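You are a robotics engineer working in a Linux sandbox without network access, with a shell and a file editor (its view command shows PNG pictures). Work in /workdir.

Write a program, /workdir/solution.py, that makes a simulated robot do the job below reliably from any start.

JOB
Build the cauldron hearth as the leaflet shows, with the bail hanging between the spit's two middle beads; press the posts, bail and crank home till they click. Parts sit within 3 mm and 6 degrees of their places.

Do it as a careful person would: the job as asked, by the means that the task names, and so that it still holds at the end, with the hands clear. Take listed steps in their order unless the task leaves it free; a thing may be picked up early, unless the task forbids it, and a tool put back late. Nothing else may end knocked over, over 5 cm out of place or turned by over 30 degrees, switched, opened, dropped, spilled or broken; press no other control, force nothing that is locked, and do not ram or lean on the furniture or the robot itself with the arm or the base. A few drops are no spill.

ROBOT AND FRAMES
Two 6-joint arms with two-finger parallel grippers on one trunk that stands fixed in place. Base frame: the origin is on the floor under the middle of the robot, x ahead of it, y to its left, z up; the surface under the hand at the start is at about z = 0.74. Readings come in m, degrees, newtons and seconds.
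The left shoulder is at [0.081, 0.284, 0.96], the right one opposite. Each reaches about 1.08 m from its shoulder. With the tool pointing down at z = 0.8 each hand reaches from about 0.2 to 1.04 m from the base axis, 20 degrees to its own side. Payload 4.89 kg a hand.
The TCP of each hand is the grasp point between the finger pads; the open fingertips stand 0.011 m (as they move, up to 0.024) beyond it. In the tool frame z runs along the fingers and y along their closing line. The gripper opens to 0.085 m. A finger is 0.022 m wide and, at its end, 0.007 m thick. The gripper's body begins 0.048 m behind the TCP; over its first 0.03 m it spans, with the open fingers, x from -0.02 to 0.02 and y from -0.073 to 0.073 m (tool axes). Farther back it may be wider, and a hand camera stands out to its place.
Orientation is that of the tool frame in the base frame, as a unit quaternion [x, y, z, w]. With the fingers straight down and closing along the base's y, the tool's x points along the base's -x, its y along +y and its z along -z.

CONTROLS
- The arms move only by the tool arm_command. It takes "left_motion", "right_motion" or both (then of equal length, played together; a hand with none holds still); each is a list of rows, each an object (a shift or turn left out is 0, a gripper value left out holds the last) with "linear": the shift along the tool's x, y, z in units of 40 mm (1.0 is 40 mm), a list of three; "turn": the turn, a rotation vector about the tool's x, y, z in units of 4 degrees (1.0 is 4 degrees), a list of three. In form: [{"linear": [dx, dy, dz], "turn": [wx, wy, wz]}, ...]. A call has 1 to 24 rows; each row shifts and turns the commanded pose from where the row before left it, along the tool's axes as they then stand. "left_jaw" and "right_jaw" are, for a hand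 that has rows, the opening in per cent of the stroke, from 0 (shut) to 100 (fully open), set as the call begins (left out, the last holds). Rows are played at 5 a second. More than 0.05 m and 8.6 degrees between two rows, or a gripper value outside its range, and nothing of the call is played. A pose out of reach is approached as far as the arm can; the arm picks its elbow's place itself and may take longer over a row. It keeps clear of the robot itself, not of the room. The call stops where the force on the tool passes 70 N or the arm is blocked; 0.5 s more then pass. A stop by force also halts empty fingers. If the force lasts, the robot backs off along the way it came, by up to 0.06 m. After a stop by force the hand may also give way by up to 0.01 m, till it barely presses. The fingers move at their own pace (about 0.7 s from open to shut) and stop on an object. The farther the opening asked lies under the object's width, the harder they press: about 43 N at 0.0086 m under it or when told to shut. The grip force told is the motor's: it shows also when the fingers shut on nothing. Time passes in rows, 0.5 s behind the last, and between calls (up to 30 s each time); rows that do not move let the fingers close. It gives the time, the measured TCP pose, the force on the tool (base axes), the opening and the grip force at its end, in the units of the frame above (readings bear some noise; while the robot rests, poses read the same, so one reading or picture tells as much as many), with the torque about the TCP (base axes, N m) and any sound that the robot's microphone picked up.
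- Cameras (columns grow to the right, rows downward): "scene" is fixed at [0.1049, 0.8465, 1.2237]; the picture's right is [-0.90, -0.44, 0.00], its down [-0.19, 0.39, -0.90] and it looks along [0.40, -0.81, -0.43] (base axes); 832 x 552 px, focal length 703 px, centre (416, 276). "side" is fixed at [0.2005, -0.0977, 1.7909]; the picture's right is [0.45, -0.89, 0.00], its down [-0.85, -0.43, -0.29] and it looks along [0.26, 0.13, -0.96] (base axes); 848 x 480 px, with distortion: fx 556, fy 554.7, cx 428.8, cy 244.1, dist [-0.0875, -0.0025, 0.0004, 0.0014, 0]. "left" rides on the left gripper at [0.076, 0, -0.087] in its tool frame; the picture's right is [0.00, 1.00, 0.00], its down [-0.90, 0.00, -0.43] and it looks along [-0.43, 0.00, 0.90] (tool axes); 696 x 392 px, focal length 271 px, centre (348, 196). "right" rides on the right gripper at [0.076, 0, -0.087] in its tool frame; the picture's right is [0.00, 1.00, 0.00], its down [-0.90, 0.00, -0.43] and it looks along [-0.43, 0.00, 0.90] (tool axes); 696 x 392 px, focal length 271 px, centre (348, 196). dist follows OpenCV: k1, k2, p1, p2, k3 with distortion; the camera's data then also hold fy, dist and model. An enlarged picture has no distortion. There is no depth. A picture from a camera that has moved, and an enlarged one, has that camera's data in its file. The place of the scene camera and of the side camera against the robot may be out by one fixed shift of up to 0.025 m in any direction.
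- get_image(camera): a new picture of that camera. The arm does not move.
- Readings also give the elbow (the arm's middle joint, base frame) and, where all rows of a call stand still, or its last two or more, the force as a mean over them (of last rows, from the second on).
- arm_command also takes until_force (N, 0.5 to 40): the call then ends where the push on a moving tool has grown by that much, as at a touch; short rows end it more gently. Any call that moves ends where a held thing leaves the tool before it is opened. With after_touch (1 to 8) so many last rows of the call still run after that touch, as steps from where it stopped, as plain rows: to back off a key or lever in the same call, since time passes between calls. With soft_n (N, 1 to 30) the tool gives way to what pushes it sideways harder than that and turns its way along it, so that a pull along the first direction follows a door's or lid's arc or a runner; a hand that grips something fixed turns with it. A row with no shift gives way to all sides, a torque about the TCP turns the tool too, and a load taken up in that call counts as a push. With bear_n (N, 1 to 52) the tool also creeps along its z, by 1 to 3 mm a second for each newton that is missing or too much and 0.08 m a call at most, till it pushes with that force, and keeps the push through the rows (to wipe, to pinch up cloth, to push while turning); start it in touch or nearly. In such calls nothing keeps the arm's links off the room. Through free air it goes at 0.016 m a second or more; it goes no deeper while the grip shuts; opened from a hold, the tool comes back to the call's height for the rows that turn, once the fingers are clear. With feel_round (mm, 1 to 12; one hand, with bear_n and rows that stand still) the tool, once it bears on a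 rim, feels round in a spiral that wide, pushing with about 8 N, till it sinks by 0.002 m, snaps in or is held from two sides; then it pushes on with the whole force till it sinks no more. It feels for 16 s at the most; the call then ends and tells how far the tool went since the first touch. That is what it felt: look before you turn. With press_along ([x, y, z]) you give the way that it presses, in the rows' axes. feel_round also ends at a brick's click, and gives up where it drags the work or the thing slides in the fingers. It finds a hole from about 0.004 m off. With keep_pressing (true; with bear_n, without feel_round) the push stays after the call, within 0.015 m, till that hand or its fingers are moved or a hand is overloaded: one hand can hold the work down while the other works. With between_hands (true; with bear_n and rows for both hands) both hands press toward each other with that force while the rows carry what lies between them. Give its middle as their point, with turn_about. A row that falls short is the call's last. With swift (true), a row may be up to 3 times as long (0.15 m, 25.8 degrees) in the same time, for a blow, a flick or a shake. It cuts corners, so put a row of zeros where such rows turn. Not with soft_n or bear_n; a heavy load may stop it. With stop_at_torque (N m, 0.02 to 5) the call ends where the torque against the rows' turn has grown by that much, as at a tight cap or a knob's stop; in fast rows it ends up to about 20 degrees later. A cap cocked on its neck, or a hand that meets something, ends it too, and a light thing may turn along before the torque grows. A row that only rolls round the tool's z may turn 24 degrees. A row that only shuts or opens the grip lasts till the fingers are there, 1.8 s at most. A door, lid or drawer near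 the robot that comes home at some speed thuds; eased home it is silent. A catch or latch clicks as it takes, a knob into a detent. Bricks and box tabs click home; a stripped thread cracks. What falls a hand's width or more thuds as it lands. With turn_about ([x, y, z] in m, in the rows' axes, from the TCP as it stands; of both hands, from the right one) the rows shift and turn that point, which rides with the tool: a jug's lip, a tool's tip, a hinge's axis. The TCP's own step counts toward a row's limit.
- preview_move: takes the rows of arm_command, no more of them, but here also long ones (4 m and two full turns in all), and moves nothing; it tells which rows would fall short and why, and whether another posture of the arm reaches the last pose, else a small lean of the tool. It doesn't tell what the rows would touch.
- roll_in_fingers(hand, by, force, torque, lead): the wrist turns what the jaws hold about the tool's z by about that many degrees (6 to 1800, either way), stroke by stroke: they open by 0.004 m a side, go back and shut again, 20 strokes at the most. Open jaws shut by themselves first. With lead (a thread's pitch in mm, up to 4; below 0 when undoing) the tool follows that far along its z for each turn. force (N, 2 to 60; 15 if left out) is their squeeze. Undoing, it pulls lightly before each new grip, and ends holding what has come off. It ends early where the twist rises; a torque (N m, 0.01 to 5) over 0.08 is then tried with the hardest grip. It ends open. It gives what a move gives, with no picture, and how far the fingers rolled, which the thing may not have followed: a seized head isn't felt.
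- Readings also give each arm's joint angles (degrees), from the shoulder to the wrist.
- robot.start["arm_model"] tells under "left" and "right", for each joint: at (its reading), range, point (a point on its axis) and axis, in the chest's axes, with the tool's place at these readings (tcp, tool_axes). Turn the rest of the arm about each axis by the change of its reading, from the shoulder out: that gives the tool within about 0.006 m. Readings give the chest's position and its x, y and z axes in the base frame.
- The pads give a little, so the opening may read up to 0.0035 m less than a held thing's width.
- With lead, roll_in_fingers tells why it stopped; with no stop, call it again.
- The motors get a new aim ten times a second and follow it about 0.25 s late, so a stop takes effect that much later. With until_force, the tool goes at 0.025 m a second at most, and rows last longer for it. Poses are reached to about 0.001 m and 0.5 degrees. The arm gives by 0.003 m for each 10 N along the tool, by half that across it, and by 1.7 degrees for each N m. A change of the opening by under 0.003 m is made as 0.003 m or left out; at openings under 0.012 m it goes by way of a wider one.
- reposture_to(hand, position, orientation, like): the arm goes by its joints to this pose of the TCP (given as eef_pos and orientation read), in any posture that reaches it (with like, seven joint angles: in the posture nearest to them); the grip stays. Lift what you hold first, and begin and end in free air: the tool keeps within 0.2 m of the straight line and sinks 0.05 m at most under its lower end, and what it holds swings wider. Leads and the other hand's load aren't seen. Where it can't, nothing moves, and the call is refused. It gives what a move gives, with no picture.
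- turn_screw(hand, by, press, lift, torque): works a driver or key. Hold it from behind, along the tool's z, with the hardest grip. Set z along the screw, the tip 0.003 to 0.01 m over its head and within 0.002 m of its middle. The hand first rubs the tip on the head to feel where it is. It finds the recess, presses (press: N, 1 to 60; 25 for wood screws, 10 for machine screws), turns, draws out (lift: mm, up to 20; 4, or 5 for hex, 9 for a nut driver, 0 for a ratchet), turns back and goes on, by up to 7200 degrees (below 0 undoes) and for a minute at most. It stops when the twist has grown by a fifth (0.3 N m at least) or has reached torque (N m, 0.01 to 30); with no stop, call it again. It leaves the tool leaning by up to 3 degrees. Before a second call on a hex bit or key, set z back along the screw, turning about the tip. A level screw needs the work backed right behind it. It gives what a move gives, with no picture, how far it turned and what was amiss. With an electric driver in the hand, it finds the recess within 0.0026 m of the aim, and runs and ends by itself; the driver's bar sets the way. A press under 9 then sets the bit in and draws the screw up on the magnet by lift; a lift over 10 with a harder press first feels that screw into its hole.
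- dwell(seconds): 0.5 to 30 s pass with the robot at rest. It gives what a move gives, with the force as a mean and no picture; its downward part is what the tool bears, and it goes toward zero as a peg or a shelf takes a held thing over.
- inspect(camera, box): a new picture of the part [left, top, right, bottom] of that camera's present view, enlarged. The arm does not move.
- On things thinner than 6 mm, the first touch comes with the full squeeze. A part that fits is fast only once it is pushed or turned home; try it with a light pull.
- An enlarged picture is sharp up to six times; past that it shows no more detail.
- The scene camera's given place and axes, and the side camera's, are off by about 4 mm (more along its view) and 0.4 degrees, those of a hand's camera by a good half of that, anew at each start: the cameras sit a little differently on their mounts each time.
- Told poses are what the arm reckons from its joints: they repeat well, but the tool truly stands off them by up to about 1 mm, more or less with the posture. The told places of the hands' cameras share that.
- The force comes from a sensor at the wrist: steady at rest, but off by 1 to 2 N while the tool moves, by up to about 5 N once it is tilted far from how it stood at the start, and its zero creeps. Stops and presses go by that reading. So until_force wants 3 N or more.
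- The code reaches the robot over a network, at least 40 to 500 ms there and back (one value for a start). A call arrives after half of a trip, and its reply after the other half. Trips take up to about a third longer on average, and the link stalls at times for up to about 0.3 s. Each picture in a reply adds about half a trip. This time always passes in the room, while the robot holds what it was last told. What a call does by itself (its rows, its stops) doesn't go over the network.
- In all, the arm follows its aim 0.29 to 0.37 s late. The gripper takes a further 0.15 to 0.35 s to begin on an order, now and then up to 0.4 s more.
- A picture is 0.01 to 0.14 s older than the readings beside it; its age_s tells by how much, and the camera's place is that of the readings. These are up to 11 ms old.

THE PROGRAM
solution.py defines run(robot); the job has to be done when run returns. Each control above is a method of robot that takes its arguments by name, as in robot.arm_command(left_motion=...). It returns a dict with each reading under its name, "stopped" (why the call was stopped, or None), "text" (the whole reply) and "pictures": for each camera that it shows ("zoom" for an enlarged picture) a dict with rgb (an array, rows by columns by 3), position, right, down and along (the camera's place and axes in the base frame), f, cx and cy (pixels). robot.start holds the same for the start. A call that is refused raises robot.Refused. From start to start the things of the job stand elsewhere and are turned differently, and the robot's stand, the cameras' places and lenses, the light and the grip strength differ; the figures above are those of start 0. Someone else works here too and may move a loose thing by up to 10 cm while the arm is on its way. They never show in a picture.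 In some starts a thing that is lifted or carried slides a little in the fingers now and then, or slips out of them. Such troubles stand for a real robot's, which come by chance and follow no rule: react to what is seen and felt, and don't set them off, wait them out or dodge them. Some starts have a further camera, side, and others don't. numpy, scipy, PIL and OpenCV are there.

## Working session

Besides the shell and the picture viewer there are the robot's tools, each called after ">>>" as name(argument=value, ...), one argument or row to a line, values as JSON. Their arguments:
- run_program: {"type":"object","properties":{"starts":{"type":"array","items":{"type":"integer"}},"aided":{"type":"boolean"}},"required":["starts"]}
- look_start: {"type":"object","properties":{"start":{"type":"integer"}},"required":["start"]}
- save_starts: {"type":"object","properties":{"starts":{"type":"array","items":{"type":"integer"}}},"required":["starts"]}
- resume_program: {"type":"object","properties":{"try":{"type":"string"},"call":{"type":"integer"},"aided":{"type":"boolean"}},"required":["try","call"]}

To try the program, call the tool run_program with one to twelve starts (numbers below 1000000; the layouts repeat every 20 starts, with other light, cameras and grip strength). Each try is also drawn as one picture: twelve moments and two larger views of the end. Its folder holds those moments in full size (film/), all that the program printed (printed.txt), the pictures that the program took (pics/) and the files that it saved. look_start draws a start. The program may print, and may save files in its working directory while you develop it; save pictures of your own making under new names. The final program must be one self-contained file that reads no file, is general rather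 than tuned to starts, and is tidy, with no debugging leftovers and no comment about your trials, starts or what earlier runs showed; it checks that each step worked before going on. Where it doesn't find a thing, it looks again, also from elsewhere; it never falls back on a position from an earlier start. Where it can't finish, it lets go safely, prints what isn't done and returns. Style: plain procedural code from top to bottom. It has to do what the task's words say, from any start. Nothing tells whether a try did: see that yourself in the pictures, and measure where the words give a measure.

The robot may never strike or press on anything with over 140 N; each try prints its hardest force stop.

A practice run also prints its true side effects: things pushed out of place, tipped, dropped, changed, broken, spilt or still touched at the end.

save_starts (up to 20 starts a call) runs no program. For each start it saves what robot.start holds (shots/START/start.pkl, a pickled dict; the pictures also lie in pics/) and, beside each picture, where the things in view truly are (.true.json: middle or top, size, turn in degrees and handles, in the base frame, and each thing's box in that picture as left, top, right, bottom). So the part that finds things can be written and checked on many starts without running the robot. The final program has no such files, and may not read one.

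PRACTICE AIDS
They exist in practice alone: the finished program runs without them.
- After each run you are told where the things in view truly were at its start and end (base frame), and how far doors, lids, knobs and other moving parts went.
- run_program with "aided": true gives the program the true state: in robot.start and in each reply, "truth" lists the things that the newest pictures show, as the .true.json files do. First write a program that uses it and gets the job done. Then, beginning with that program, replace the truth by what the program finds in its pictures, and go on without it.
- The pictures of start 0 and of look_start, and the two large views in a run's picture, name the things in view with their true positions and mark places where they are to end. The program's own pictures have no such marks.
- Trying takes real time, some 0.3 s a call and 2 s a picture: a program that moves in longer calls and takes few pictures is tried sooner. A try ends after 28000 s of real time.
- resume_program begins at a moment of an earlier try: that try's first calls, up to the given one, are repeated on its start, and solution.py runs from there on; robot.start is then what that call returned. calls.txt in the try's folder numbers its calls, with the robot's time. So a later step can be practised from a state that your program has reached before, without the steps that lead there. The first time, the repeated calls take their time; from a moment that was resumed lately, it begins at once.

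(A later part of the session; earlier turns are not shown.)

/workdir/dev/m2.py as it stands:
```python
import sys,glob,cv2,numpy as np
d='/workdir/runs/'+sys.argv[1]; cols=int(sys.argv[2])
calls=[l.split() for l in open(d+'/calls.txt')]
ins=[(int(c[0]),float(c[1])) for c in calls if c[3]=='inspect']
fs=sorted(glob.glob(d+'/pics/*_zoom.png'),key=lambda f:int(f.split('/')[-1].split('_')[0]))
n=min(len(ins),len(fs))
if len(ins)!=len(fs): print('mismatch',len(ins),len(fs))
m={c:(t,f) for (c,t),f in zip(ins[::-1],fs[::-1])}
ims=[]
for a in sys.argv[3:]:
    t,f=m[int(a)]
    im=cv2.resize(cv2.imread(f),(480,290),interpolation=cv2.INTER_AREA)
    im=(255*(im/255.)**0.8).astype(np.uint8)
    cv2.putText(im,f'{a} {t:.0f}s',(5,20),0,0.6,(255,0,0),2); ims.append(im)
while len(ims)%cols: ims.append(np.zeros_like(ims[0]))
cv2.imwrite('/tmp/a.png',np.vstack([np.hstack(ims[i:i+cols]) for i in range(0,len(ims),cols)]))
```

```bash
cd /workdir; sed -n 1421,1700p solution.py
```

```text
def find_lost(views, toppled):
    """Looks in these pictures for the things whose place is not known."""
    views = screen(views, *THINGS)
    for entry in {id(thing['kind']): thing['kind'] for thing in lost()}.values():
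        wanted = [thing for thing in lost() if thing['kind'] is entry]
        for thing, T in zip(wanted, find(wanted, views, toppled)):
            move_thing(thing, T)
            if 'holder' in entry:
                ROOM['holders'].append(apply(T, entry['holder']))


def survey():
    """Calibrates the cameras and finds the base and all parts of the kit."""
    ROOM.update(table=0.74, holders=[])
    THINGS[:] = [dict(name=name, kind=KINDS[name], pose=NOWHERE, on=None) for name in KIT for _ in range(KIT[name])]
    hands, views, calibrated = list(HANDS.values()), [[], []], False
    finger = [finger_view(hand) for hand in hands]
    for hand in hands:
        sweep(hand, between(hand['pose'], raised(hand['pose'], HIGH)) + between(raised(hand['pose'], HIGH), parking(hand)))
    for offset in (0, 0.04, -0.03, 0.08):
        for hand, own in zip(hands, views):
            own += scan(hand, offset)
            CAMERAS[hand['name']]['cast'] = colour_cast(own)
        if not calibrated and furnish(sum(views, [])):
            poses = [calibrate(*details) for details in zip(hands, views, finger)]
            ROOM['base']['pose'], calibrated = nudged(poses[0], twist_between(*poses) / 2), True
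            level = ROOM['base']['pose'][2, 3] - 16 * MM
            ROOM['mat']['pose'], ROOM['table'] = raised(ROOM['mat']['pose'], level), level - 6 * MM
        if calibrated:
            find_lost(sum(views, []), offset != 0)
            if not lost():
                return calibrate_scene()
    raise Trouble('not to be seen: ' + ', '.join(thing['name'] for thing in lost()))


def still_sits(thing, views):
    """Whether a part that was put in place is still there. Only those in sight that can be knocked off are looked for."""
    core, item = apply(thing['pose'], thing['kind']['core']), body(thing['kind']['form'], thing['pose'], 1.5, 2)
    views = screen(views, thing) if thing['name'] in ('stone', 'pumpkin', 'broom', 'headstone') else []
    near = best_views(middle_of(thing), [view for view in views if hidden(view, core, view['screens']).mean() < 0.2])
    if not near:
        return True
    fit(near, [item], 2 * MM)
    return max(item['scores'], default=1) + colour_share(thing['kind'], thing['pose'], near) > 0.7


def look_round():
    """Checks that the base and all things are where they were, and finds those that are not."""
    base, views = ROOM['base'], STATE.pop('close views', [])
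    for offset in (0.02, 0.06, -0.02):
        fresh = scan(HANDS['left'], offset) + scan(HANDS['right'], offset)
        views += fresh
        level = base['pose'][2, 3]
        if offset == 0.02:
            if not square_on('base', base['pose'], fresh) and not find_base(fresh):
                raise Trouble('the base is not to be seen')
            move_thing(base, raised(base['pose'], level))
            for thing in beside(THINGS, *lost(), *carried(HANDS['left']), *carried(HANDS['right'])):
                if not (still_sits(thing, fresh) if thing['on'] else refit(thing, views)):
                    thing.update(kind=thing['kind'].get('bare', thing['kind']), on=None)
                    move_thing(thing, NOWHERE)
        find_lost(views, True)
        if not lost():
            return
    raise Trouble('not to be seen: ' + ', '.join(thing['name'] for thing in lost()))


# ---------------------------------------------------------------- taking a thing and putting it down

LUMPS = ('stone', 'pumpkin')
GEARS = ('big gear', 'little gear')
# Tilts in degrees from which these fall back upright or, past 90, onto their side.
TIPPING = {'light': (24, 44), 'stone': (20, 38), 'pumpkin': (18, 34), 'plug': (18, 34),
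           'big gear': (30, 56, 73), 'little gear': (30, 52, 63), 'crank': (22, -22, 10, -10, 115, -115)}


def step_aside(hand):
    """Moves the empty hand a little, for a picture from another side. False if there is no room."""
    boxes, around = hand_boxes(hand['width'], 0), obstacles()
    for up, aside in ((15, 45), (15, -45), (50, 45), (50, -45), (60, 0)):
        T = at(0, 0, up) @ hand['pose'] @ at(0, aside)
        if joints_for(hand, T) is not None and all(min(clearance(P, boxes, around)) > 0.01 for P in line(hand, T)):
            sweep(hand, line(hand, T, 0.03))
            return True
    return False


def two_views(hand, thing):
    """Close pictures of a thing from where the hand is and from a little aside."""
    views = [look(hand['name'], cloud_of(thing), 0.012)]
    return views + [look(hand['name'], cloud_of(thing), 0.012)] if step_aside(hand) else views


def free_places(thing, up, rise=6 * MM):
    """Poses of a thing with this direction up, a little over the spots where the mat has most room."""
    grid = apply(ROOM['mat']['pose'], plan_grid((-0.21, -0.31), (0.04, 0.32), 0.02).reshape(-1, 3))
    taken = np.r_[obstacles(family(thing)).data, cloud_of(ROOM['base'])]
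    room = np.minimum(cKDTree(taken[:, :2]).query(grid[:, :2])[0] - thing['kind']['radius'], 0.07)
    worth = room - 0.06 * np.linalg.norm((grid - middle_of(thing))[:, :2], axis=1)
    rest, places = resting(thing['kind'].get('bare', thing['kind']), up), []
    for _ in range(3):
        spot = grid[worth.argmax()]
        outward = heading((spot - middle_of(ROOM['base'])) * Y) - heading(rest[:3, 2])
        ways = range(-30, 31, 15) if 80 < angle(up, Z) < 160 and thing['name'] != 'crank' else range(0, 360, 30)
        places += [shift(spot + rise * Z) @ turn(Z, outward + a) @ rest for a in ways]
        worth[np.linalg.norm(grid - spot, axis=1) < 0.1] -= 0.1
    return places


def ready(thing):
    """Whether a thing can be taken as it lies. Lumps, and what is held by its hub, have to stand level."""
    return thing['name'] not in LUMPS + GEARS + ('crank',) or angle(thing['pose'][:3, 2], Z) < 4


def plan_for(thing, goals, hands):
    """A grip that reaches one of the goals or, failing that, one that puts the thing down in a handier way."""
    plan, pose, entry = ready(thing) and plan_grip(thing, goals, hands), thing['pose'], thing['kind'].get('bare', thing['kind'])
    free = [hand for hand in HANDS.values() if not hand['load']]
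    ups = [entry['rests'][0], *(turn(X, a)[:3, :3] @ Z for a in TIPPING.get(thing['name'], ())), *entry['rests'][1:]]

    def handy(place):
        move_thing(thing, laid(entry, place))
        direct = ready(thing) and plan_grip(thing, goals, hands, np.inf)
        move_thing(thing, pose)
        return direct

    for up in () if plan else ups:
        places = free_places(thing, up)
        if not plan and plan_grip(thing, places, free, np.inf):
            places = [place for place in places if handy(place)]
            plan = places and plan_grip(thing, places, free)
    for up in sorted(ups, key=lambda up: abs(angle(up, Z) - angle(pose[2, :3], Z)) < 20):
        plan = plan or plan_grip(thing, free_places(thing, up), free)
    if not plan:
        raise Trouble(f'there is no grip for the {thing["name"]}')
    return plan


def approach(thing, plan):
    """Brings the open hand to where it can go straight in to this grip."""
    T = plan['pose']
    tips = apply(T, [0, 0, fingertip(plan['width'])])
    height = max(0.045, cloud_of(*family(thing))[:, 2].max() - tips[2] + 0.025)
    park(other(plan['hand']))
    travel(plan['hand'], shift(way_out(T) * height) @ T, loosened(plan['width'] + 4 * MM))


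def reach_in(hand, T, width, pinch):
    """Goes straight in to a grip, and feels for the floor if the fingertips have to be close to it. False if blocked.

    pinch: the fingers come in nearly shut and stay on the floor, for a wire that lies flat.
    """
    near = shift(8 * MM * way_out(T)) @ T
    if touch(hand, near, 8, 5 * MM):
        return False
    sweep(hand, [near], width + 3.5 * MM if pinch else None)
    if touch(hand, T, 8, 3 * MM):
        return False
    check_place(hand, T)
    if clearance(T, hand_boxes(width, 0)[:1], obstacles())[1] < 1.4 * MM:
        touch(hand, at(0, 0, -5) @ T, 3, MM)
        if not pinch:
            sweep(hand, [at(0, 0, 0.4) @ hand['aim'] @ shift(0, 0, fingertip(hand['width']) - fingertip(width))])
    return True


def grip(thing, plan):
    """Goes in to a grip, shuts the fingers and lifts. False if the fingers do not come round the thing."""
    hand, T, above = plan['hand'], plan['pose'], plan['hand']['aim']
    pinch = thing['name'] == 'bail' and plan['width'] > 0.01
    if reach_in(hand, T, plan['width'], pinch):
        set_jaw(hand, plan['width'] - 3 * MM if pinch else 0)
        if abs(hand['width'] - plan['width']) < min(2 * MM + MM * pinch, 0.4 * plan['width']) and hand['squeeze'] > 3:
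            offset = shift((inv(hand['pose']) @ T)[:3, 3] * [1, 0, 1])
            hand.update(load=thing, grip=offset @ inv(plan['tool']), gripping=hand['width'], sag=0.03,
                        origin=(thing['kind'], T @ inv(plan['tool'])))
            thing.update(kind=thing['kind'].get('bare', thing['kind']), on=None)
            carry(hand, way_off(hand))
            return True
        set_jaw(hand, loosened(plan['width'] + 4 * MM))
    sweep(hand, line(hand, above))
    return False


def take(thing, goals, hands):
    """Grips a thing so that it can be put at one of the goals, and lifts it. Gives the hand that holds it."""
    misses = 0
    for _ in range(7):
        for hand in hands:
            if hand['load'] is thing:
                return hand
        plan = plan_for(thing, goals, hands)
        hand, direct, tilt = plan['hand'], plan['goals'] is goals, angle(thing['pose'][:3, 2], Z)
        approach(thing, plan)
        views = [] if thing['on'] else two_views(hand, thing)
        if views and not refit(thing, screen(views, *family(thing))):
            STATE['close views'] = views
            raise Trouble(f'the {thing["name"]} is not where it was')
        as_planned = ready(thing) if direct else abs(angle(thing['pose'][:3, 2], Z) - tilt) < 30
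        plan = as_planned and plan_grip(thing, plan['goals'], [hand])
        if plan:
            approach(thing, plan)
            if not grip(thing, plan):
                misses += 1
            elif not direct:
                put_down(hand, plan['goals'])
        if misses > 1:
            break
    raise Trouble(f'the {thing["name"]} cannot be gripped')


def carry(hand, poses):
    sweep(hand, poses)
    check_load(hand)


def slipped(hand):
    return hand['width'] < 0.5 * hand['gripping'] or hand['squeeze'] < 3


def check_load(hand):
    move_thing(hand['load'], hand['pose'] @ hand['grip'])
    if slipped(hand):
        raise Trouble(f'the {hand["load"]["name"]} has slipped out')


def choose(hand, poses):
    """The number of the pose at which the load is best let go."""
    k = best_goal(hand, poses, hand['grip'], hand['width'], obstacles(carried(hand)), 3)[1]
    if k is None:
        raise Trouble(f'the {hand["load"]["name"]} is not held in a way that lets it be put in its place')
    return k


def let_go(hand, host, pose, away):
    move_thing(hand['load'], pose)
    hand['load']['on'], hand['load'] = host, None
    set_jaw(hand, loosened(hand['gripping']))
    sweep(hand, line(hand, shift(away) @ hand['aim']))


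def put_down(hand, places):
    place = places[choose(hand, places)]
    T = place @ inv(hand['grip'])
    travel(hand, at(0, 0, 18) @ T)
    room = clearance(T, hand_boxes(hand['width'], 0), obstacles())[1]
    touch(hand, shift(-min(room, 0.02) * Z) @ T, 3, 3 * MM)
    check_load(hand)
    for part in carried(hand):
        part['on'] = None
    let_go(hand, None, laid(hand['load']['kind'], place), 0.04 * way_out(T))


def set_aside(hand):
    """Puts the load down on the mat, in a way that it can lie or else just as it is held."""
    thing = hand['load']
    drop = cloud_of(thing)[:, 2].min() - cloud_of(*carried(hand))[:, 2].min()
    for up, rise in [(up, 0.004) for up in thing['kind']['rests']] + [(thing['pose'][2, :3], 0.015)]:
        places = free_places(thing, up, drop + rise)
        if best_goal(hand, places, hand['grip'], hand['width'], obstacles(carried(hand)))[1] is not None:
            break
    put_down(hand, places)


# ---------------------------------------------------------------- bringing a thing to its place

def compare(views, thing, slack, hosts, changes=()):
    """Fits a thing and its hosts to a picture from the scene camera, which comes first, and to those from a hand.

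    changes: shifts and turns of the thing to try unless it fits very well.
    Gives the thing's pose, or None if it is not there, and the first host's.
    """
    views = screen(views, thing, *hosts)
    form, host = joined(hosts), hosts[0]
    trials = []

    def best_with(guesses, reach, handicap=0.02):
        for part_pose, host_pose in guesses:
            part = body(thing['kind']['form'], part_pose, *slack)
            seat, pair = body(form, host_pose, [2, 2, 0.8], [0.4, 0.4, 3]), views[1:] + [dict(views[0])]
```

```bash
cd /workdir; sed -n 1700,2230p solution.py
```

```text
            seat, pair = body(form, host_pose, [2, 2, 0.8], [0.4, 0.4, 3]), views[1:] + [dict(views[0])]
            fit(pair, [part, seat], reach * MM, [(pair[-1:], 1.5, 0.02)])
            trials.append((merit(part) + merit(seat) - handicap, part, seat, pair))
        return max(trials, key=lambda trial: trial[0])[1:]

    part, seat, pair = best_with([(thing['pose'], host['pose'])], 4, 0)
    if min(seat['scores'], default=0) < 0.75:
        part, seat, pair = best_with([(part['pose'], host['pose'])], 1.5, 0)
    if min(part['score'], seat['score']) < 0.6:
        part, seat, pair = best_with([(thing['pose'], host['pose'])], 10)
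    if min(part['scores'], default=0) < 0.8:
        seat = max((trial[2] for trial in trials), key=merit)
        part, seat, pair = best_with([(thing['pose'] @ change, seat['pose']) for change in changes], 4, 0.04)
    if host['kind']['symmetry']:
        part, seat, pair = best_with([(part['pose'], host['pose'] @ twin) for twin in host['kind']['twins']], 4)
    if thing['kind']['symmetry']:
        part, seat, pair = best_with([(part['pose'] @ twin, seat['pose']) for twin in thing['kind']['twins']], 3)
    if max(seat['scores'], default=0) < (0.5 if len(hosts) == 1 else 0.3):
        raise Moved(f'the {host["name"]} is not where it was')
    move_thing(host, nudged(host['pose'], twist_between(host['pose'], seat['pose']) * [1, 1, 0, 0, 0, 1]))
    there = max(part['scores'], default=0) > (0.4 if thing['name'] in GEARS else 0.5)
    return part['pose'] if there else None, seat['pose']


def measure(hand, hosts, points):
    """Finds how the load sits in the fingers and where its hosts are, as this hand reckons. Gives the first one's pose."""
    check_load(hand)
    thing = hand['load']
    pads = hand['pose'] @ shift(0, 0, fingertip(hand['width']) - 6 * MM)
    ups = [thing['pose'][2, :3], hand['origin'][1][2, :3]]
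    changes = [shift(-up * slide) for up in ups[:1 + (angle(*ups) > 30)]
               for slide in MM * np.array([4, 9, 15, 22, 30, 40]) if slide < thing['kind']['radius']]
    if thing['name'] in LUMPS:
        slack = [0.05, 0.05, 4], 0.05
    elif thing['name'] in GEARS:
        slack = [2, 2, 0.05], 0.1, thing['pose']
    elif thing['name'] == 'crank':
        slack = [2, 2, 0.05], [0.1, 0.1, 10], thing['pose']
        changes += [turn(Z, a) for a in (10, -10, 20, -20, 30, -30)]
    else:
        slack, pivot = ([2, 0.4, 2], [2, 6, 3], pads), inv(thing['pose']) @ pads
        changes += [pivot @ turn(Y, a) @ inv(pivot) for a in (8, -8, 16, -16)]
    points = np.r_[cloud_of(thing), points]
    views = [look('scene', points), look(hand['name'], points)]
    if hand['width'] < 8 * MM:
        half, tip = hand['width'] / 2 / MM + 1, fingertip(hand['width']) / MM
        dark_gap = shape([block((-11, 11), (-half, half), (tip - 62, tip - 1))]), hand['pose']
        views = [dict(view, screens=view['screens'] + [dark_gap]) for view in views]
    part, seat = compare(views, thing, slack, hosts, changes)
    if part is None or abs(hand['width'] - hand['gripping']) > 2.5 * MM:
        hand['sag'] = 0.07
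        raise Trouble(f'the {thing["name"]} is not to be made out in the fingers')
    if thing['name'] not in LUMPS or part[2, 3] < thing['pose'][2, 3] - 2.5 * MM:
        hand['grip'] = inv(hand['pose']) @ part
    return seat


def round_about(T):
    return apply(T, MM * np.array(ring(30, 0)))


def line_up(hand, hosts, goal, lead):
    """Brings the load to its goal (a pose in the first host's frame) shifted by lead. Gives the tool's pose for the goal."""
    back = shift(unit(lead) * [0.016, 0.016, 0.03])
    travel(hand, back @ shift(lead) @ hosts[0]['pose'] @ goal @ inv(hand['grip']))
    for k in range(5):
        T = measure(hand, hosts, round_about(hosts[0]['pose'] @ goal)) @ goal @ inv(hand['grip'])
        error = length(twist_between(hand['aim'], shift(lead) @ T)[:3])
        if error > 3 * MM and touch(hand, shift(lead) @ T, 6, 4 * MM):
            carry(hand, line(hand, back @ hand['aim']))
            continue
        settle(hand, shift(lead) @ T)
        if k > 0 and error < 1.2 * MM or k > 2:
            return T
    raise Trouble(f'the {hand["load"]["name"]} cannot be lined up with its seat')


def misplacement(hand, thing, hosts, changes=()):
    """By how much a thing is off the pose that it should have on its hosts (a twist), or None if it is not near that."""
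    goal, points = inv(hosts[0]['pose']) @ thing['pose'], np.r_[cloud_of(thing), round_about(thing['pose'])]
    views = [look('scene', points), look(hand['name'], points)]
    part, seat = compare(views, thing, (3, 5), hosts, changes)
    if (part is None or length((part - seat @ goal)[:3, 3]) > 1.5 * MM) and step_aside(hand):
        part, seat = compare(views + [look(hand['name'], points)], thing, (3, 5), hosts, changes)
    return None if part is None else twist_between(seat @ goal, part)


def short_of(hand, T, out):
    return (hand['pose'] - T)[:3, 3] @ out


def press_down(hand, thing, newtons):
    """Presses on the top of a thing with the shut fingers."""
    top = apply(thing['pose'], [0, 0, thing['kind']['cloud'][:, 2].max()]) + fingertip(0) * Z
    poses = [frame(top, -Z, side * thing['pose'][:3, 0]) for side in (1, -1)]
    k = best_of(hand, [(T, 0.045 * Z) for T in poses], hand_boxes(0, 0), obstacles(family(thing)))[1]
    if k is not None:
        travel(hand, at(0, 0, 45) @ poses[k], 0)
        touch(hand, at(0, 0, -8) @ poses[k])
        bear(hand, newtons)
        sweep(hand, line(hand, at(0, 0, 45) @ poses[k]))


def work_in(hand, T, depth, degrees):
    """Leans the load off the rim of its seat, slides its low corner against the seat's wall and rights it there."""
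    foot = T @ hand['grip'] @ shift(0, 0, hand['load']['kind']['cloud'][:, 2].min() + depth)
    way = (foot @ turn(Z, degrees))[:3, 0]

    def leaning(offset, lean, rise=0.0):
        tilt = shift(foot[:3, 3]) @ turn(np.cross(Z, way), lean) @ shift(-foot[:3, 3])
        return shift(way * offset * MM + rise * MM * Z) @ tilt @ shift(depth * Z) @ T

    sweep(hand, line(hand, at(0, 0, 2) @ hand['aim']) + [leaning(-1.3, 4, 2.5)])
    touch(hand, leaning(-1.3, 4, -3), 4, MM)
    path = [leaning(x, 4) for x in np.linspace(-1.3, 2.2, 10)] + [leaning(x, a) for x, a in np.linspace((2.2, 4), (0, 0), 9)]
    bear(hand, 5, [shift((hand['aim'] - path[0])[2, 3] * Z) @ P for P in path])


def insert(hand, host, goal, depth, click):
    """Lowers the load into its seat, which is so deep, and pushes till it clicks or is down. False if it doesn't go in."""
    for degrees in (0, 180, 45, 225) if hand['load']['name'] in LUMPS else (45, 225, 135, 315):
        T = line_up(hand, [host], goal, (depth + 3 * MM) * Z)
        STATE['clicked'] = False
        touch(hand, at(0, 0, -3) @ T)
        check_load(hand)
        if short_of(hand, T, Z) > depth - 2.5 * MM and host is ROOM['base']:
            work_in(hand, T, depth, degrees)
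        if short_of(hand, T, Z) < depth - 2.5 * MM or STATE['clicked']:
            for newtons in (10, 15, 20):
                if not (STATE['clicked'] if click else short_of(hand, T, Z) < MM):
                    bear(hand, newtons)
            return True
        carry(hand, line(hand, at(0, 0, 8) @ hand['aim']))
    return False


def nearest_loose(name, point):
    """The thing of this name that a hand holds already, or else the loose one that is nearest to the point."""
    held = [hand['load'] for hand in HANDS.values() if hand['load'] and hand['load']['name'] == name]
    loose = [thing for thing in THINGS if thing['name'] == name and not thing['on']]
    return min(held or loose, key=lambda thing: length(middle_of(thing) - point))


def fit_in(name, host, goal, depth, click=False):
    """Puts a part down into its seat on the host, so many mm deep, and sees that it sits there."""
    thing = nearest_loose(name, (host['pose'] @ goal)[:3, 3])
    goals = [goal @ spin for spin in alike(name)]
    hand = take(thing, [host['pose'] @ goal for goal in goals], list(HANDS.values()))
    goal = goals[choose(hand, [host['pose'] @ goal for goal in goals])]
    thing['seat'] = host['pose'] @ goal
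    if not insert(hand, host, goal, depth * MM, click):
        raise Trouble(f'the {name} does not go in')
    let_go(hand, host, host['pose'] @ goal, 0.045 * Z)
    for force in (30, 50, 50, None):
        error = misplacement(hand, thing, [host])
        if error is not None and length(error[:3]) < 1.8 * MM and (STATE['clicked'] or not click or force is None):
            return thing
        if not (force and (name == 'plug' if error is None else length(error[:2]) < 4 * MM)):
            break
        press_down(hand, thing, force)
    thing['on'] = None
    raise Trouble(f'the {name} does not sit in its place')


# ---------------------------------------------------------------- the spit and what goes on it

AXLE = frame([0, 0, 0.13165], -Y, Z)
TIP, BUTT, EYE = 108 * MM, -84 * MM, 73.5 * MM
# In mm: where along a hub it is gripped, its width, how far the fingers reach past its axis, and its length.
HUBS = {'big gear': (14.5, 10.8, 8, 10), 'little gear': (14.5, 10.4, 8, 10), 'crank': (11, 14, 5, 14)}


def named(name):
    return next(thing for thing in THINGS if thing['name'] == name)


def stand():
    """The base with its posts."""
    return [ROOM['base']] + [thing for thing in THINGS if thing['name'] == 'post']


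def crossing(spit, cauldron):
    """Where along the spit it passes through the bail, or None if it doesn't."""
    T = inv(cauldron['pose']) @ spit['pose']
    z = -T[1, 3] / (T[1, 2] or 1e-9)
    x, _, height = apply(T, [0, 0, z])
    return z if BUTT < z < TIP and abs(x) < 0.032 and 0.03 < height < min(0.1, 0.097 - abs(x)) else None


def way_off(hand):
    """The poses by which a load comes free: straight up, or out of the bail for a spit that has fallen in it."""
    spit, grip = named('spit'), hand['grip']
    cauldron = named('full cauldron') if hand['load'] is spit else None
    z = crossing(spit, cauldron) if cauldron and not cauldron['on'] else None
    for swing in () if z is None else (0, 20, -20, 40, -40):
        end = BUTT - 0.025 if inv(grip)[2, 3] > z else TIP + 0.025
        along = turn(Z, swing)[:3, :3] @ (spit['pose'][:3, 2] * [1, 1, 0])
        level = frame(apply(cauldron['pose'], [0, 0, EYE]), along, spit['pose'][:3, 0])
        inside, outside = (level @ shift(0, 0, -s) @ inv(grip) for s in (z, end))
        poses, around = between(inside, outside, 0.008), obstacles([spit, cauldron])
        if reachable(hand, poses) and all(min(clearance(T, hand_boxes(hand['width'], 0), around)) > 2 * MM for T in poses):
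            height = apply(inv(cauldron['pose']) @ spit['pose'], [0, 0, z])[2]
            over_rim = shift(max(0, 0.053 - height) * cauldron['pose'][:3, 2]) @ hand['aim']
            return line(hand, over_rim, 0.005) + between(over_rim, inside, 0.005, 3) + poses
    return line(hand, at(0, 0, 35) @ hand['aim'], 0.008)


def threading(hand, grip, pose):
    """The spit's pose in the frame of a cauldron at this pose, once the hand has put it through the bail. None if it can't."""
    boxes, around = hand_boxes(3.3 * MM, 0), obstacles([named('spit'), named('full cauldron')])
    load, ways = apply(grip, KINDS['spit']['cloud']), []
    for side in (1, -1):
        goal = frame([0, 0, EYE], side * Y, Z)
        tools = [pose @ goal @ at(0, 0, z) @ inv(grip) for z in range(0, 106, 15)]
        if min(min(clearance(T, boxes, around, load)) for T in tools) > (3.5 if hand['load'] else 5) * MM:
            joints = [joints_for(hand, T, spare=3 if hand['load'] else 6) for T in tools]
            if all(j is not None for j in joints):
                ways.append((abs(joints[0][5] - hand['joints'][5]), side, goal))
    return min(ways)[2] if ways else None


def make_room(cauldron, grips):
    """Of these hands, each with its grip on the spit, gives one that can thread it. Moves the cauldron if none can."""
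    for hand, grip in grips:
        if angle(cauldron['pose'][:3, 2], Z) < 5 and threading(hand, grip, cauldron['pose']) is not None:
            return hand
    for hand, grip in grips:
        places = [P for P in free_places(cauldron, Z, 0) if threading(hand, grip, P) is not None]
        if places:
            put_down(take(cauldron, places, [free for free in HANDS.values() if not free['load']]), places)
            return hand
    raise Trouble('there is no room to put the spit through the bail')


def hook(hand, cauldron):
    """Puts the held spit through the bail and lifts the cauldron with it."""
    hosts = [cauldron]
    make_room(cauldron, [(hand, hand['grip'])])
    park(other(hand))
    goal = threading(hand, hand['grip'], cauldron['pose'])
    if goal is None:
        raise Trouble('the cauldron does not stand handy for the spit')
    travel(hand, at(0, 0, 35) @ cauldron['pose'] @ goal @ inv(hand['grip']))
    T = measure(hand, hosts, cloud_of(cauldron)) @ goal
    outside = T @ at(0, 0, 100) @ inv(hand['grip'])
    travel(hand, outside)
    try:
        carry(hand, line(hand, T @ inv(hand['grip']), 0.008))
        T = measure(hand, hosts, cloud_of(cauldron)) @ goal @ inv(hand['grip'])
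        settle(hand, T)
        carry(hand, line(hand, at(0, 0, 15.6) @ T, 0.002))
        cauldron['on'] = hand['load']
        carry(hand, line(hand, at(0, 0, 22) @ T, 0.002))
        seen = measure(hand, hosts, cloud_of(cauldron))
        if abs((inv(hand['pose'] @ hand['grip']) @ seen @ at(0, 0, 93))[2, 3]) > 3.5 * MM:
            raise Trouble('the bail does not hang between the middle beads')
    except Trouble:
        sweep(hand, line(hand, raised(hand['aim'], outside[2, 3]), 0.003))
        sweep(hand, line(hand, outside, 0.008))
        move_thing(cauldron, laid(cauldron['kind'], cauldron['pose']))
        cauldron['on'] = None
        raise
    carry(hand, line(hand, at(0, 0, 40) @ T, 0.003))


def lay_in_forks(hand):
    base = ROOM['base']
    T = line_up(hand, stand(), AXLE, 0.016 * Z)
    touch(hand, at(0, 0, 0.5) @ T, 3, MM)
    let_go(hand, base, base['pose'] @ AXLE, 0.045 * Z)


def hang(spit, cauldron):
    """Lays the spit in the forks with the cauldron on it, and sees that both sit right."""
    base, hands = ROOM['base'], list(HANDS.values())
    goals, idle = [base['pose'] @ AXLE], not any(hand['load'] for hand in hands)
    THINGS[:] = beside(THINGS, *family(cauldron)[1:])
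    cauldron.update(name='full cauldron', kind=KINDS['full cauldron'])
    if idle and crossing(spit, cauldron) is not None and cauldron['pose'][2, 3] > base['pose'][2, 3] + 0.035:
        cauldron['on'] = spit
    elif idle:
        if 'holder' not in spit['kind'] and not spit['on']:
            # Off the mat only the fingertips get it, and they do not bear the cauldron. The forks allow a deeper grip.
            lay_in_forks(take(spit, goals, hands))
        plans = sorted(filter(None, (plan_grip(spit, goals, [hand]) for hand in hands)), key=lambda plan: plan['cost'])
        hands = [make_room(cauldron, [(plan['hand'], inv(plan['tool'])) for plan in plans])] if plans else hands
    hand = take(spit, goals, hands)
    if not cauldron['on']:
        hook(hand, cauldron)
    lay_in_forks(hand)
    hanging = [base['pose'] @ at(0, 0, 42.5) @ spin for spin in alike('full cauldron')]
    move_thing(cauldron, min(hanging, key=lambda P: length(twist_between(P, cauldron['pose']))))
    for thing in (cauldron, spit):
        error = misplacement(hand, thing, stand())
        if error is None or length(error[:3]) > 3 * MM or thing is cauldron and length(error[3:]) > np.radians(6):
            spit['on'] = cauldron['on'] = None
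            raise Trouble(f'the {thing["name"]} is not in its place')
    return spit


def push_along(hand, thing, distance, click):
    """Pushes a part so far along the spit or till it clicks, while the other hand holds the spit just behind a bead.

    Gives how far the hand went.
    """
    holder, spit = other(hand), named('spit')['pose']
    out = spit[:3, 2]
    T = shift(-distance * out) @ hand['pose']
    behind = frame(apply(spit, [0, 0, -0.027]), 0.84 * out - Z, -out) @ shift(0, 0, 7 * MM - fingertip(3 * MM))
    travel(holder, at(0, 0, 40) @ behind, loosened(0))
    if not touch(holder, behind, 6, 4 * MM):
        set_jaw(holder, 0)
    if not 1.8 * MM < holder['width'] < 8 * MM:
        raise Trouble('the spit cannot be held')
    move_both(hand, hand['aim'], holder['aim'])
    start, stay, rest = hand['pose'], holder['pose'], hand['force']
    way = -out * np.sign(distance)
    STATE['clicked'] = False
    for _ in range(40):
        error, drift = (T - hand['pose'])[:3, 3], (stay - holder['pose'])[:3, 3]
        gap, force = (error - drift) @ way, (rest - hand['force']) @ way
        aside = error - (error @ out) * out
        if gap < 0.4 * MM or force > 52 or length(aside) > 2.4 * MM or click and STATE['clicked']:
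            break
        step = 0.6 * aside + min(gap, 2 * MM) * way
        move_both(hand, shift(step) @ hand['aim'], shift(0.6 * drift) @ holder['aim'])
    move_both(hand, shift((hand['pose'] - hand['aim'])[:3, 3]) @ hand['aim'], stay)
    thing['home'] = STATE['clicked'] or force > 52
    set_jaw(holder, loosened(0))
    sweep(holder, line(holder, at(0, 0, 40) @ holder['aim']))
    park(holder)
    return abs(short_of(hand, start, out))


def start_on(hand, thing, goal, click):
    """Brings a part to the tip of the spit, threads it and pushes it on."""
    base, spit = ROOM['base'], named('spit')
    hosts = stand() + [spit] + [part for part in THINGS if part['on'] is spit and part['name'] in HUBS]
    axle, out, way = inv(base['pose']) @ spit['pose'], spit['pose'][:3, 2], TIP - goal[2, 3]
    goals = [axle @ goal @ turn(Z, a) for a in ([0] if click else range(0, 360, 15))]
    take(thing, [base['pose'] @ goal for goal in goals], [hand])
    goal = goals[choose(hand, [base['pose'] @ goal for goal in goals])]
    T = line_up(hand, hosts, goal, (way + 2 * MM) * out)
    outside = hand['aim']
    carry(hand, line(hand, shift((way - 6 * MM) * out) @ T, MM))
    thing.update(on=spit, home=False)
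    short = (inv(measure(hand, hosts, round_about(thing['pose'])) @ goal) @ hand['pose'] @ hand['grip'])[2, 3]
    if short > way - 3 * MM or push_along(hand, thing, short + 4 * MM * click, click) < 1.5 * MM:
        sweep(hand, line(hand, shift(0.01 * out) @ outside, 2 * MM))
        thing['on'] = None
        raise Trouble(f'the {thing["name"]} does not go onto the spit')
    let_go(hand, spit, base['pose'] @ goal, 0.04 * (-hand['aim'][:3, 2] if click else out))


def grip_hub(hand, thing):
    """Grips a part that is on the spit by its hub: a gear from above, the crank along its arm."""
    (along, width, depth, _), pose = np.multiply(HUBS[thing['name']], MM), thing['pose']
    ways = [(pose @ turn(Z, a))[:3, 0] for a in (0, 20, -20)] if thing['name'] == 'crank' else [-Z]
    tools = [frame(apply(pose, [0, 0, along]), way, side * pose[:3, 2]) @ shift(0, 0, depth - fingertip(width))
             for way in ways for side in (1, -1)]
    k = best_of(hand, [(T, -0.045 * T[:3, 2]) for T in tools], hand_boxes(width, 8 * MM), obstacles([thing, named('spit')]))[1]
    if k is None:
        raise Trouble(f'the hub of the {thing["name"]} is out of reach')
    travel(hand, tools[k] @ at(0, 0, -45), width + 8 * MM)
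    if not touch(hand, tools[k], 5, 4 * MM):
        set_jaw(hand, 0)
    if abs(hand['width'] - width) > 2 * MM:
        raise Trouble(f'the hub of the {thing["name"]} cannot be gripped')
    hand.update(load=thing, grip=inv(tools[k]) @ pose, gripping=hand['width'], origin=(thing['kind'], pose))


def push_from_behind(hand, thing, short, click):
    """Sets the fingers astride the spit behind a part's hub, and pushes it on with their sides."""
    pose, width = thing['pose'], 6 * MM
    place = apply(pose, [0, 0, HUBS[thing['name']][3] * MM + 14 * MM]) + (fingertip(width) - 5 * MM) * Z
    tools = [frame(place, -Z, side * pose[:3, 2]) for side in (1, -1)]
    k = best_of(hand, [(T, 0.045 * Z) for T in tools], hand_boxes(width, 0), obstacles([thing, named('spit')]))[1]
    if k is None:
        raise Trouble(f'the hub of the {thing["name"]} is out of reach')
    travel(hand, at(0, 0, 45) @ tools[k], width)
    if touch(hand, tools[k], 4, 3 * MM):
        raise Trouble(f'the fingers do not come behind the {thing["name"]}')
    push_along(hand, thing, short + 3 * MM + 7 * MM * click, click)
    sweep(hand, line(hand, tools[k]) + between(tools[k], at(0, 0, 45) @ tools[k]))


def look_down(hand):
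    """Goes above the spit's long end and finds the base, and how far the spit has shifted along the forks."""
    base, spit = ROOM['base'], named('spit')
    travel(hand, at(0, 0, 65) @ base['pose'] @ shift(apply(AXLE, [0, 0, 0.085])) @ DOWN, 0.07)
    move_thing(spit, base['pose'] @ AXLE)
    error = misplacement(hand, spit, stand())
    if error is None or length(error[:3]) > 4 * MM:
        raise Trouble('the spit does not lie in the forks')
    move_thing(spit, spit['pose'] @ shift(0, 0, error[:3] @ spit['pose'][:3, 2]))


def on_spit(pose):
    """Whether a part at this pose is on the spit's long end."""
    x, y, z = (inv(named('spit')['pose']) @ pose)[:3, 3]
    return np.hypot(x, y) < 4 * MM and 0.065 < z < TIP


def slide_on(name, seat, click=False):
    """Pushes a part onto the spit, to so many mm from its middle. One that clicks is the crank: its arm is to hang down."""
    hand, spit, thing = HANDS['right'], named('spit'), named(name)
    goal = at(0, 0, seat) @ turn(Z, 180)
    if not thing['on'] and not hand['load'] and on_spit(thing['pose']):
        thing.update(on=spit, home=False, pose=spit['pose'] @ goal)
    if not thing['on']:
        start_on(hand, thing, goal, click)
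    changes = [turn(Z, a) for a in range(20, 360, 20)] if click else [at(0, 0, z) for z in (-5, 5, 10, 15, 20, 25)]
    for _ in range(6):
        look_down(hand)
        error = misplacement(hand, thing, [spit], changes)
        if error is None or not on_spit(nudged(thing['pose'], error)):
            thing['on'] = None
            raise Trouble(f'the {name} is not on the spit')
        seen = inv(spit['pose'] @ goal) @ nudged(thing['pose'], error)
        short, roll = seen[2, 3], heading(seen[:3, 0]) * click
        thing['pose'] = spit['pose'] @ goal @ shift(0, 0, short) @ turn(Z, roll)
        home = thing['home'] and short < 2.5 * MM if click else -2.5 * MM < short < 1.3 * MM
        if home and abs(roll) < 3:
            return thing
        if not home and (short > 0 or click) and abs(roll) < 60:
            push_from_behind(hand, thing, short, click)
            thing['pose'] = spit['pose'] @ goal @ turn(Z, roll)
            continue
        grip_hub(hand, thing)
        if not home and not click:
            push_along(hand, thing, short, click)
        sweep(hand, [spit['pose'] @ turn(Z, -a) @ inv(spit['pose']) @ hand['aim']
                     for a in np.linspace(0, roll, int(abs(roll) / 4) + 2)])
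        let_go(hand, spit, spit['pose'] @ goal, -0.04 * hand['aim'][:3, 2])
    raise Trouble(f'the {name} does not come to its place on the spit')


# ---------------------------------------------------------------- the job

TRIES = 6


def get_clear(hand, keep):
    """Takes a hand out of the way. What it still holds is kept or else put down on the mat."""
    play(hand, [hand['aim']])
    thing = hand['load']
    if thing and slipped(hand):
        for part in family(thing):
            part['on'] = None
        thing['kind'], hand['load'] = hand['origin'][0], None
        move_thing(thing, hand['origin'][1])
    elif thing and thing['on']:
        hand['load'] = None
    if not hand['load']:
        set_jaw(hand, min(STROKE, loosened(hand['width'])))
    if hand['pose'][2, 3] < HIGH - 0.04:
        sweep(hand, line(hand, shift(0.04 * (Z if hand['load'] else way_out(hand['aim']))) @ hand['aim'], 0.008))
    if hand['load'] and not keep:
        check_load(hand)
        set_aside(hand)
    park(hand)


def attempt(step, *details):
    """Does a step. After a mishap it clears the hands, looks where everything is and tries again."""
    mishap = None
    for tries in range(TRIES):
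        try:
            if mishap:
                print(f'Trying again, as {mishap}.')
                for hand in HANDS.values():
                    get_clear(hand, tries < 3 and (isinstance(mishap, Moved) or len(carried(hand)) > 1))
                look_round()
            return step(*details)
        except Trouble as trouble:
            mishap = trouble
    raise mishap


def leaflet():
    """The steps in the leaflet's order: what each is called, the function that does it and its arguments."""
    base, cauldron = ROOM['base'], named('cauldron')
    seats = [('light', base, at(0, 0, -5), 5)]
    seats += [('stone', base, at(*peg), 7) for peg in PEGS['stone']]
    seats += [('headstone', base, at(48, -72) @ turn(Z, 90), 9.5)]
    seats += [(name, base, at(*peg), 7) for name in ('broom', 'pumpkin') for peg in PEGS[name]]
    seats += [('post', base, at(0, y), 9.5, True) for y in (72, -72)]
    seats += [('plug', cauldron, PLUG_SEAT, 35.5), ('bail', cauldron, BAIL_SEAT, 6.5, True)]
    places = [('big gear', 76), ('little gear', 87), ('crank', 98, True)]
    return ([(seat[0], fit_in, *seat) for seat in seats] + [('spit with the cauldron', hang, named('spit'), cauldron)]
            + [(place[0], slide_on, *place) for place in places])


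def undone(steps, parts):
    """The numbers of the steps whose part is not in its place."""
    return [k for k in range(len(steps)) if not any(part['on'] and part.get('step') == k for part in parts)]


def look_over():
    for hand in HANDS.values():
        get_clear(hand, False)
    look_round()


def build(steps, parts):
    """Does the steps in their order, then looks the hearth over and makes good what has come off meanwhile."""
    for _ in range(len(steps) + TRIES):
        number = undone(steps, parts)[0]
        attempt(*steps[number][1:])['step'] = number
        if not undone(steps, parts):
            attempt(look_over)
        if not undone(steps, parts):
            return
    raise Trouble('parts keep coming off')


def run(robot):
    connect(robot)
    steps, parts = [('the whole hearth',)], []
    try:
        survey()
        steps, parts = leaflet(), list(THINGS)
        build(steps, parts)
        print('The hearth is built.')
    except Trouble as trouble:
        print(f'Stopped, as {trouble}. Not done: {", ".join(steps[k][0] for k in undone(steps, parts)) or "the last check"}.')
    for hand in HANDS.values() if 'base' in ROOM else ():
        try:
            get_clear(hand, False)
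        except Trouble as trouble:
            print(f'The {hand["name"]} hand is not clear, as {trouble}.')
```

```bash
cd /workdir; awk '$2>860 && $2<1200' runs/040_start187/calls.txt | awk '{printf "%s:%s:%s ", $1,$2,substr($4,1,1)}'; echo; python3 - <<'E'
import glob,cv2,numpy as np
ims=[]
for s in [144,145,166,208,229,250,271,295,316,337,362]:
    fs=sorted(glob.glob(f'/workdir/runs/040_start{s}/pics/*_zoom.png'),key=lambda f:int(f.split('/')[-1].split('_')[0]))
    for f in (fs[-6],fs[-2]):
        im=cv2.resize(cv2.imread(f),(400,240),interpolation=cv2.INTER_AREA)
        im=(255*(im/255.)**0.8).astype(np.uint8)
        cv2.putText(im,str(s),(5,20),0,0.6,(255,0,0),2); ims.append(im)
while len(ims)%4: ims.append(np.zeros_like(ims[0]))
cv2.imwrite('/tmp/ends.png',np.vstack([np.hstack(ims[i:i+4]) for i in range(0,len(ims),4)]))
E
```

```text
463:862.0:a 464:862.1:i 465:862.2:i 466:867.2:a 467:868.6:a 468:869.9:a 469:871.2:a 470:871.3:i 471:872.9:a 472:873.0:i 473:876.7:a 474:879.0:a 475:880.4:a 476:881.7:a 477:883.2:a 478:885.3:a 479:890.2:a 480:890.3:i 481:890.4:i 482:898.8:a 483:898.9:i 484:899.1:i 485:906.8:a 486:908.1:a 487:913.6:a 488:915.1:a 489:916.4:a 490:918.4:a 491:918.5:i 492:918.6:i 493:925.4:a 494:926.7:a 495:928.0:a 496:929.4:a 497:929.5:i 498:931.0:a 499:931.1:i 500:933.1:a 501:935.4:a 502:936.7:a 503:938.0:a 504:939.6:a 505:941.7:a 506:946.5:a 507:946.6:i 508:946.8:i 509:951.4:a 510:951.5:i 511:951.6:i 512:955.2:a 513:956.6:a 514:957.9:a 515:960.3:a 516:962.2:a 517:964.0:a 518:965.9:a 519:966.0:i 520:966.2:i 521:971.9:a 522:972.0:i 523:973.6:a 524:973.7:i 525:978.6:a 526:981.0:a 527:982.3:a 528:983.6:a 529:985.1:a 530:987.2:a 531:993.1:a 532:994.2:a 533:996.7:a 534:998.0:a 535:999.7:a 536:1005.4:a 537:1008.3:a 538:1014.2:a 539:1018.1:a 540:1019.4:a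 541:1019.5:i 542:1021.3:a 543:1021.4:i 544:1023.7:a 545:1026.1:a 546:1027.4:a 547:1028.7:a 548:1030.0:a 549:1032.1:a 550:1036.8:a 551:1038.1:a 552:1039.5:a 553:1040.8:a 554:1040.9:i 555:1041.0:i 556:1047.3:a 557:1048.6:a 558:1049.9:a 559:1051.2:a 560:1055.0:a 561:1055.0:i 562:1055.2:i 563:1059.4:a 564:1063.1:a 565:1064.0:a 566:1066.3:a 567:1072.2:a 568:1075.4:a 569:1076.7:a 570:1078.0:a 571:1079.3:a 572:1080.2:a 573:1081.5:a 574:1083.9:a 575:1084.0:i 576:1086.2:a 577:1086.2:i 578:1088.4:a 579:1088.5:i 580:1091.1:a 581:1091.2:i 582:1093.4:a 583:1093.5:i 584:1095.7:a 585:1095.8:i 586:1099.1:a 587:1101.2:a 588:1101.3:i 589:1103.5:a 590:1103.6:i 591:1105.8:a 592:1105.9:i 593:1108.3:a 594:1108.4:i 595:1110.6:a 596:1110.7:i 597:1112.8:a 598:1112.9:i 599:1116.3:a 600:1148.4:a 601:1148.5:i 602:1150.7:a 603:1150.8:i 604:1153.0:a 605:1153.1:i 606:1155.7:a 607:1155.8:i 608:1158.0:a 609:1158.1:i 610:1160.3:a 611:1160.3:i 612:1163.7:a 613:1165.8:a 614:1165.9:i 615:1168.1:a 616:1168.2:i 617:1170.4:a 618:1170.5:i 619:1172.9:a 620:1173.0:i 621:1175.2:a 622:1175.2:i 623:1177.4:a 624:1177.5:i 625:1180.7:a 
```

View /tmp/ends.png

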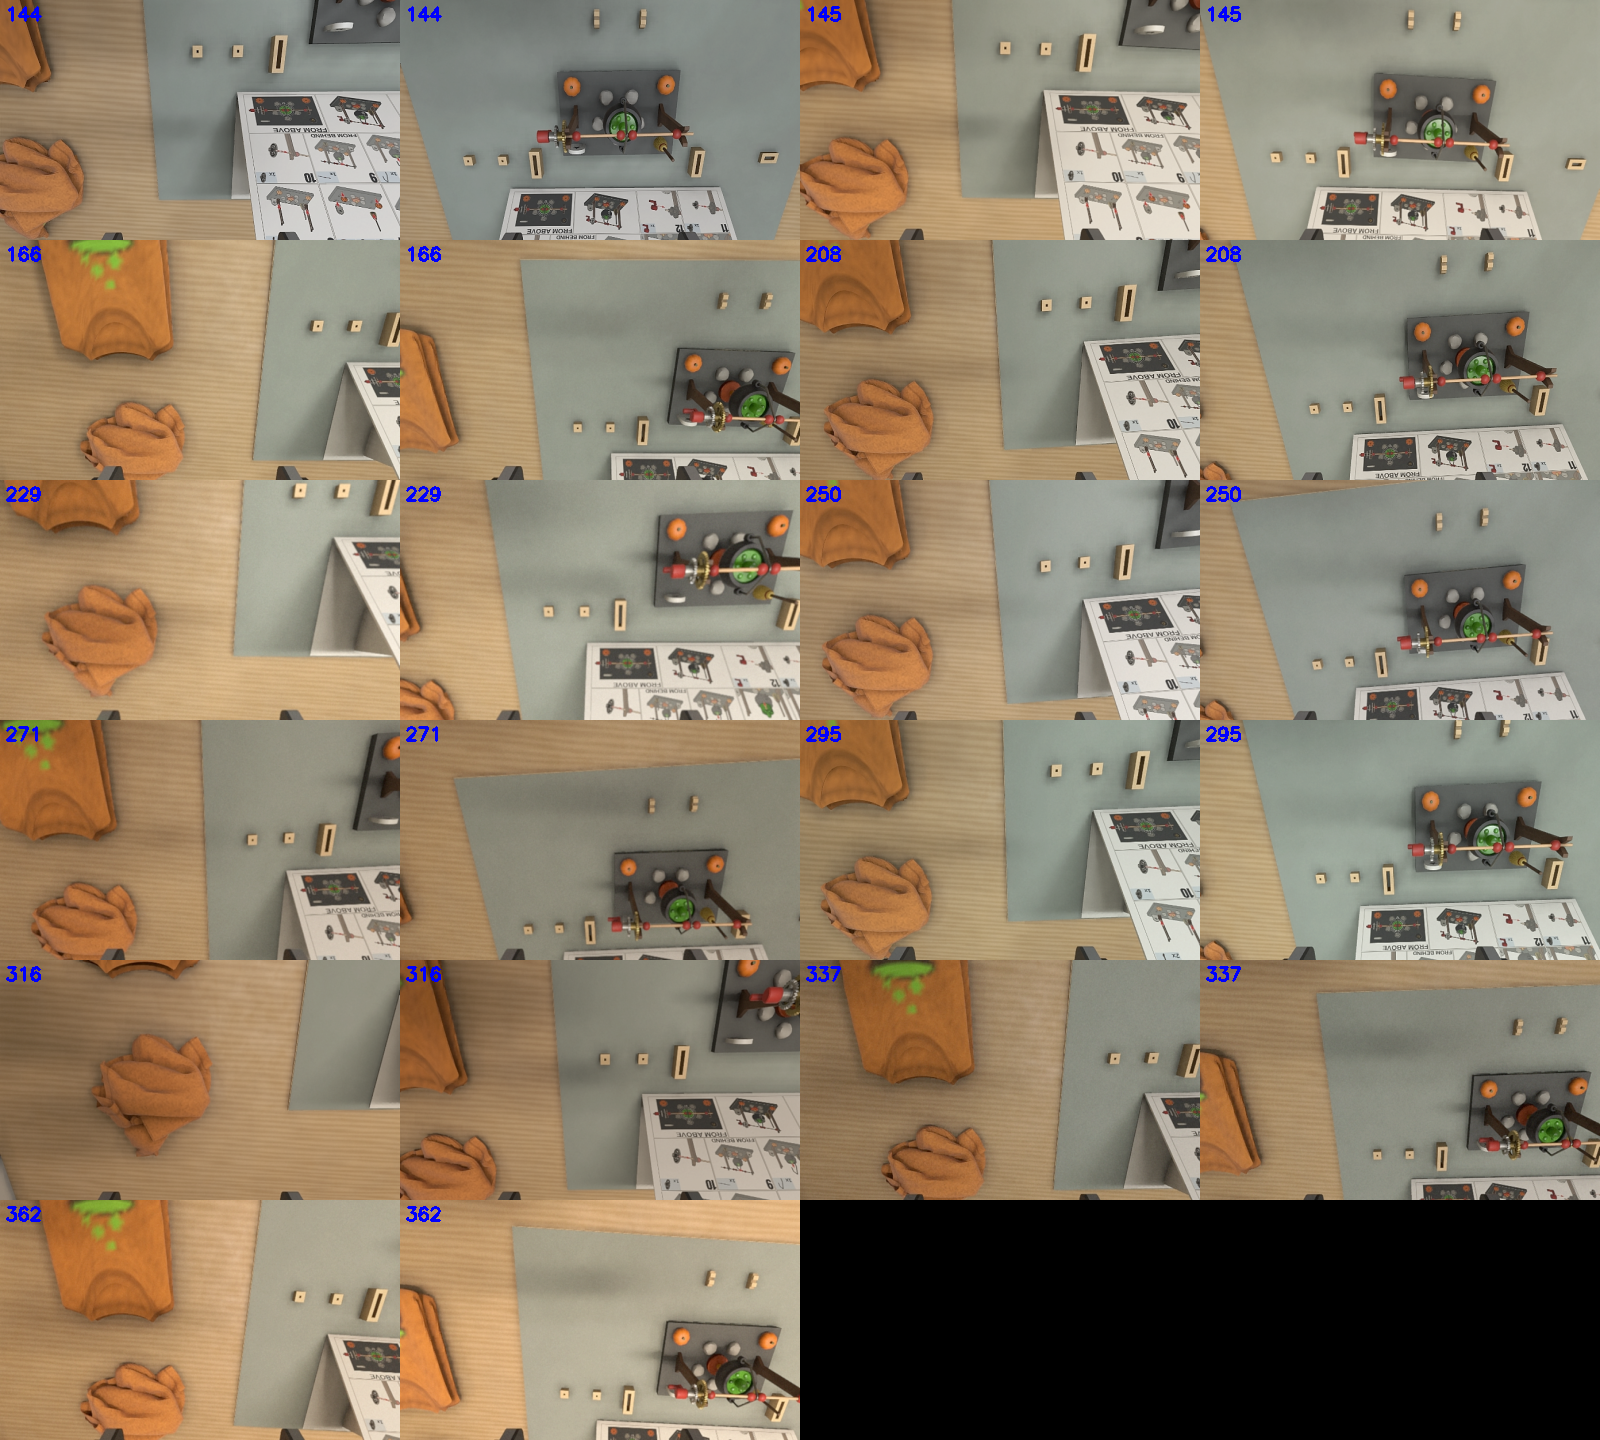

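```bash
cd /workdir/dev; python3 m2.py 040_start187 4 507 508 510 511 519 520 522 524 541 543 554 555 561 562 575 577; python3 - <<'E'
import glob,cv2,numpy as np
fs=sorted(glob.glob('/workdir/runs/040_start187/film/*.png')); print(fs)
f=[x for x in fs if '997' in x][0]
im=cv2.imread(f); print(im.shape)
cv2.imwrite('/tmp/b.png',cv2.resize(im[150:500,350:750],None,fx=2.5,fy=2.5,interpolation=cv2.INTER_CUBIC))
E
```

```text
['/workdir/runs/040_start187/film/00_0s.png', '/workdir/runs/040_start187/film/01_65s.png', '/workdir/runs/040_start187/film/02_132s.png', '/workdir/runs/040_start187/film/03_212s.png', '/workdir/runs/040_start187/film/04_324s.png', '/workdir/runs/040_start187/film/05_499s.png', '/workdir/runs/040_start187/film/06_688s.png', '/workdir/runs/040_start187/film/07_997s.png', '/workdir/runs/040_start187/film/08_1166s.png', '/workdir/runs/040_start187/film/09_1441s.png', '/workdir/runs/040_start187/film/10_1696s.png', '/workdir/runs/040_start187/film/11_2097s.png']
(400, 640, 3)
```

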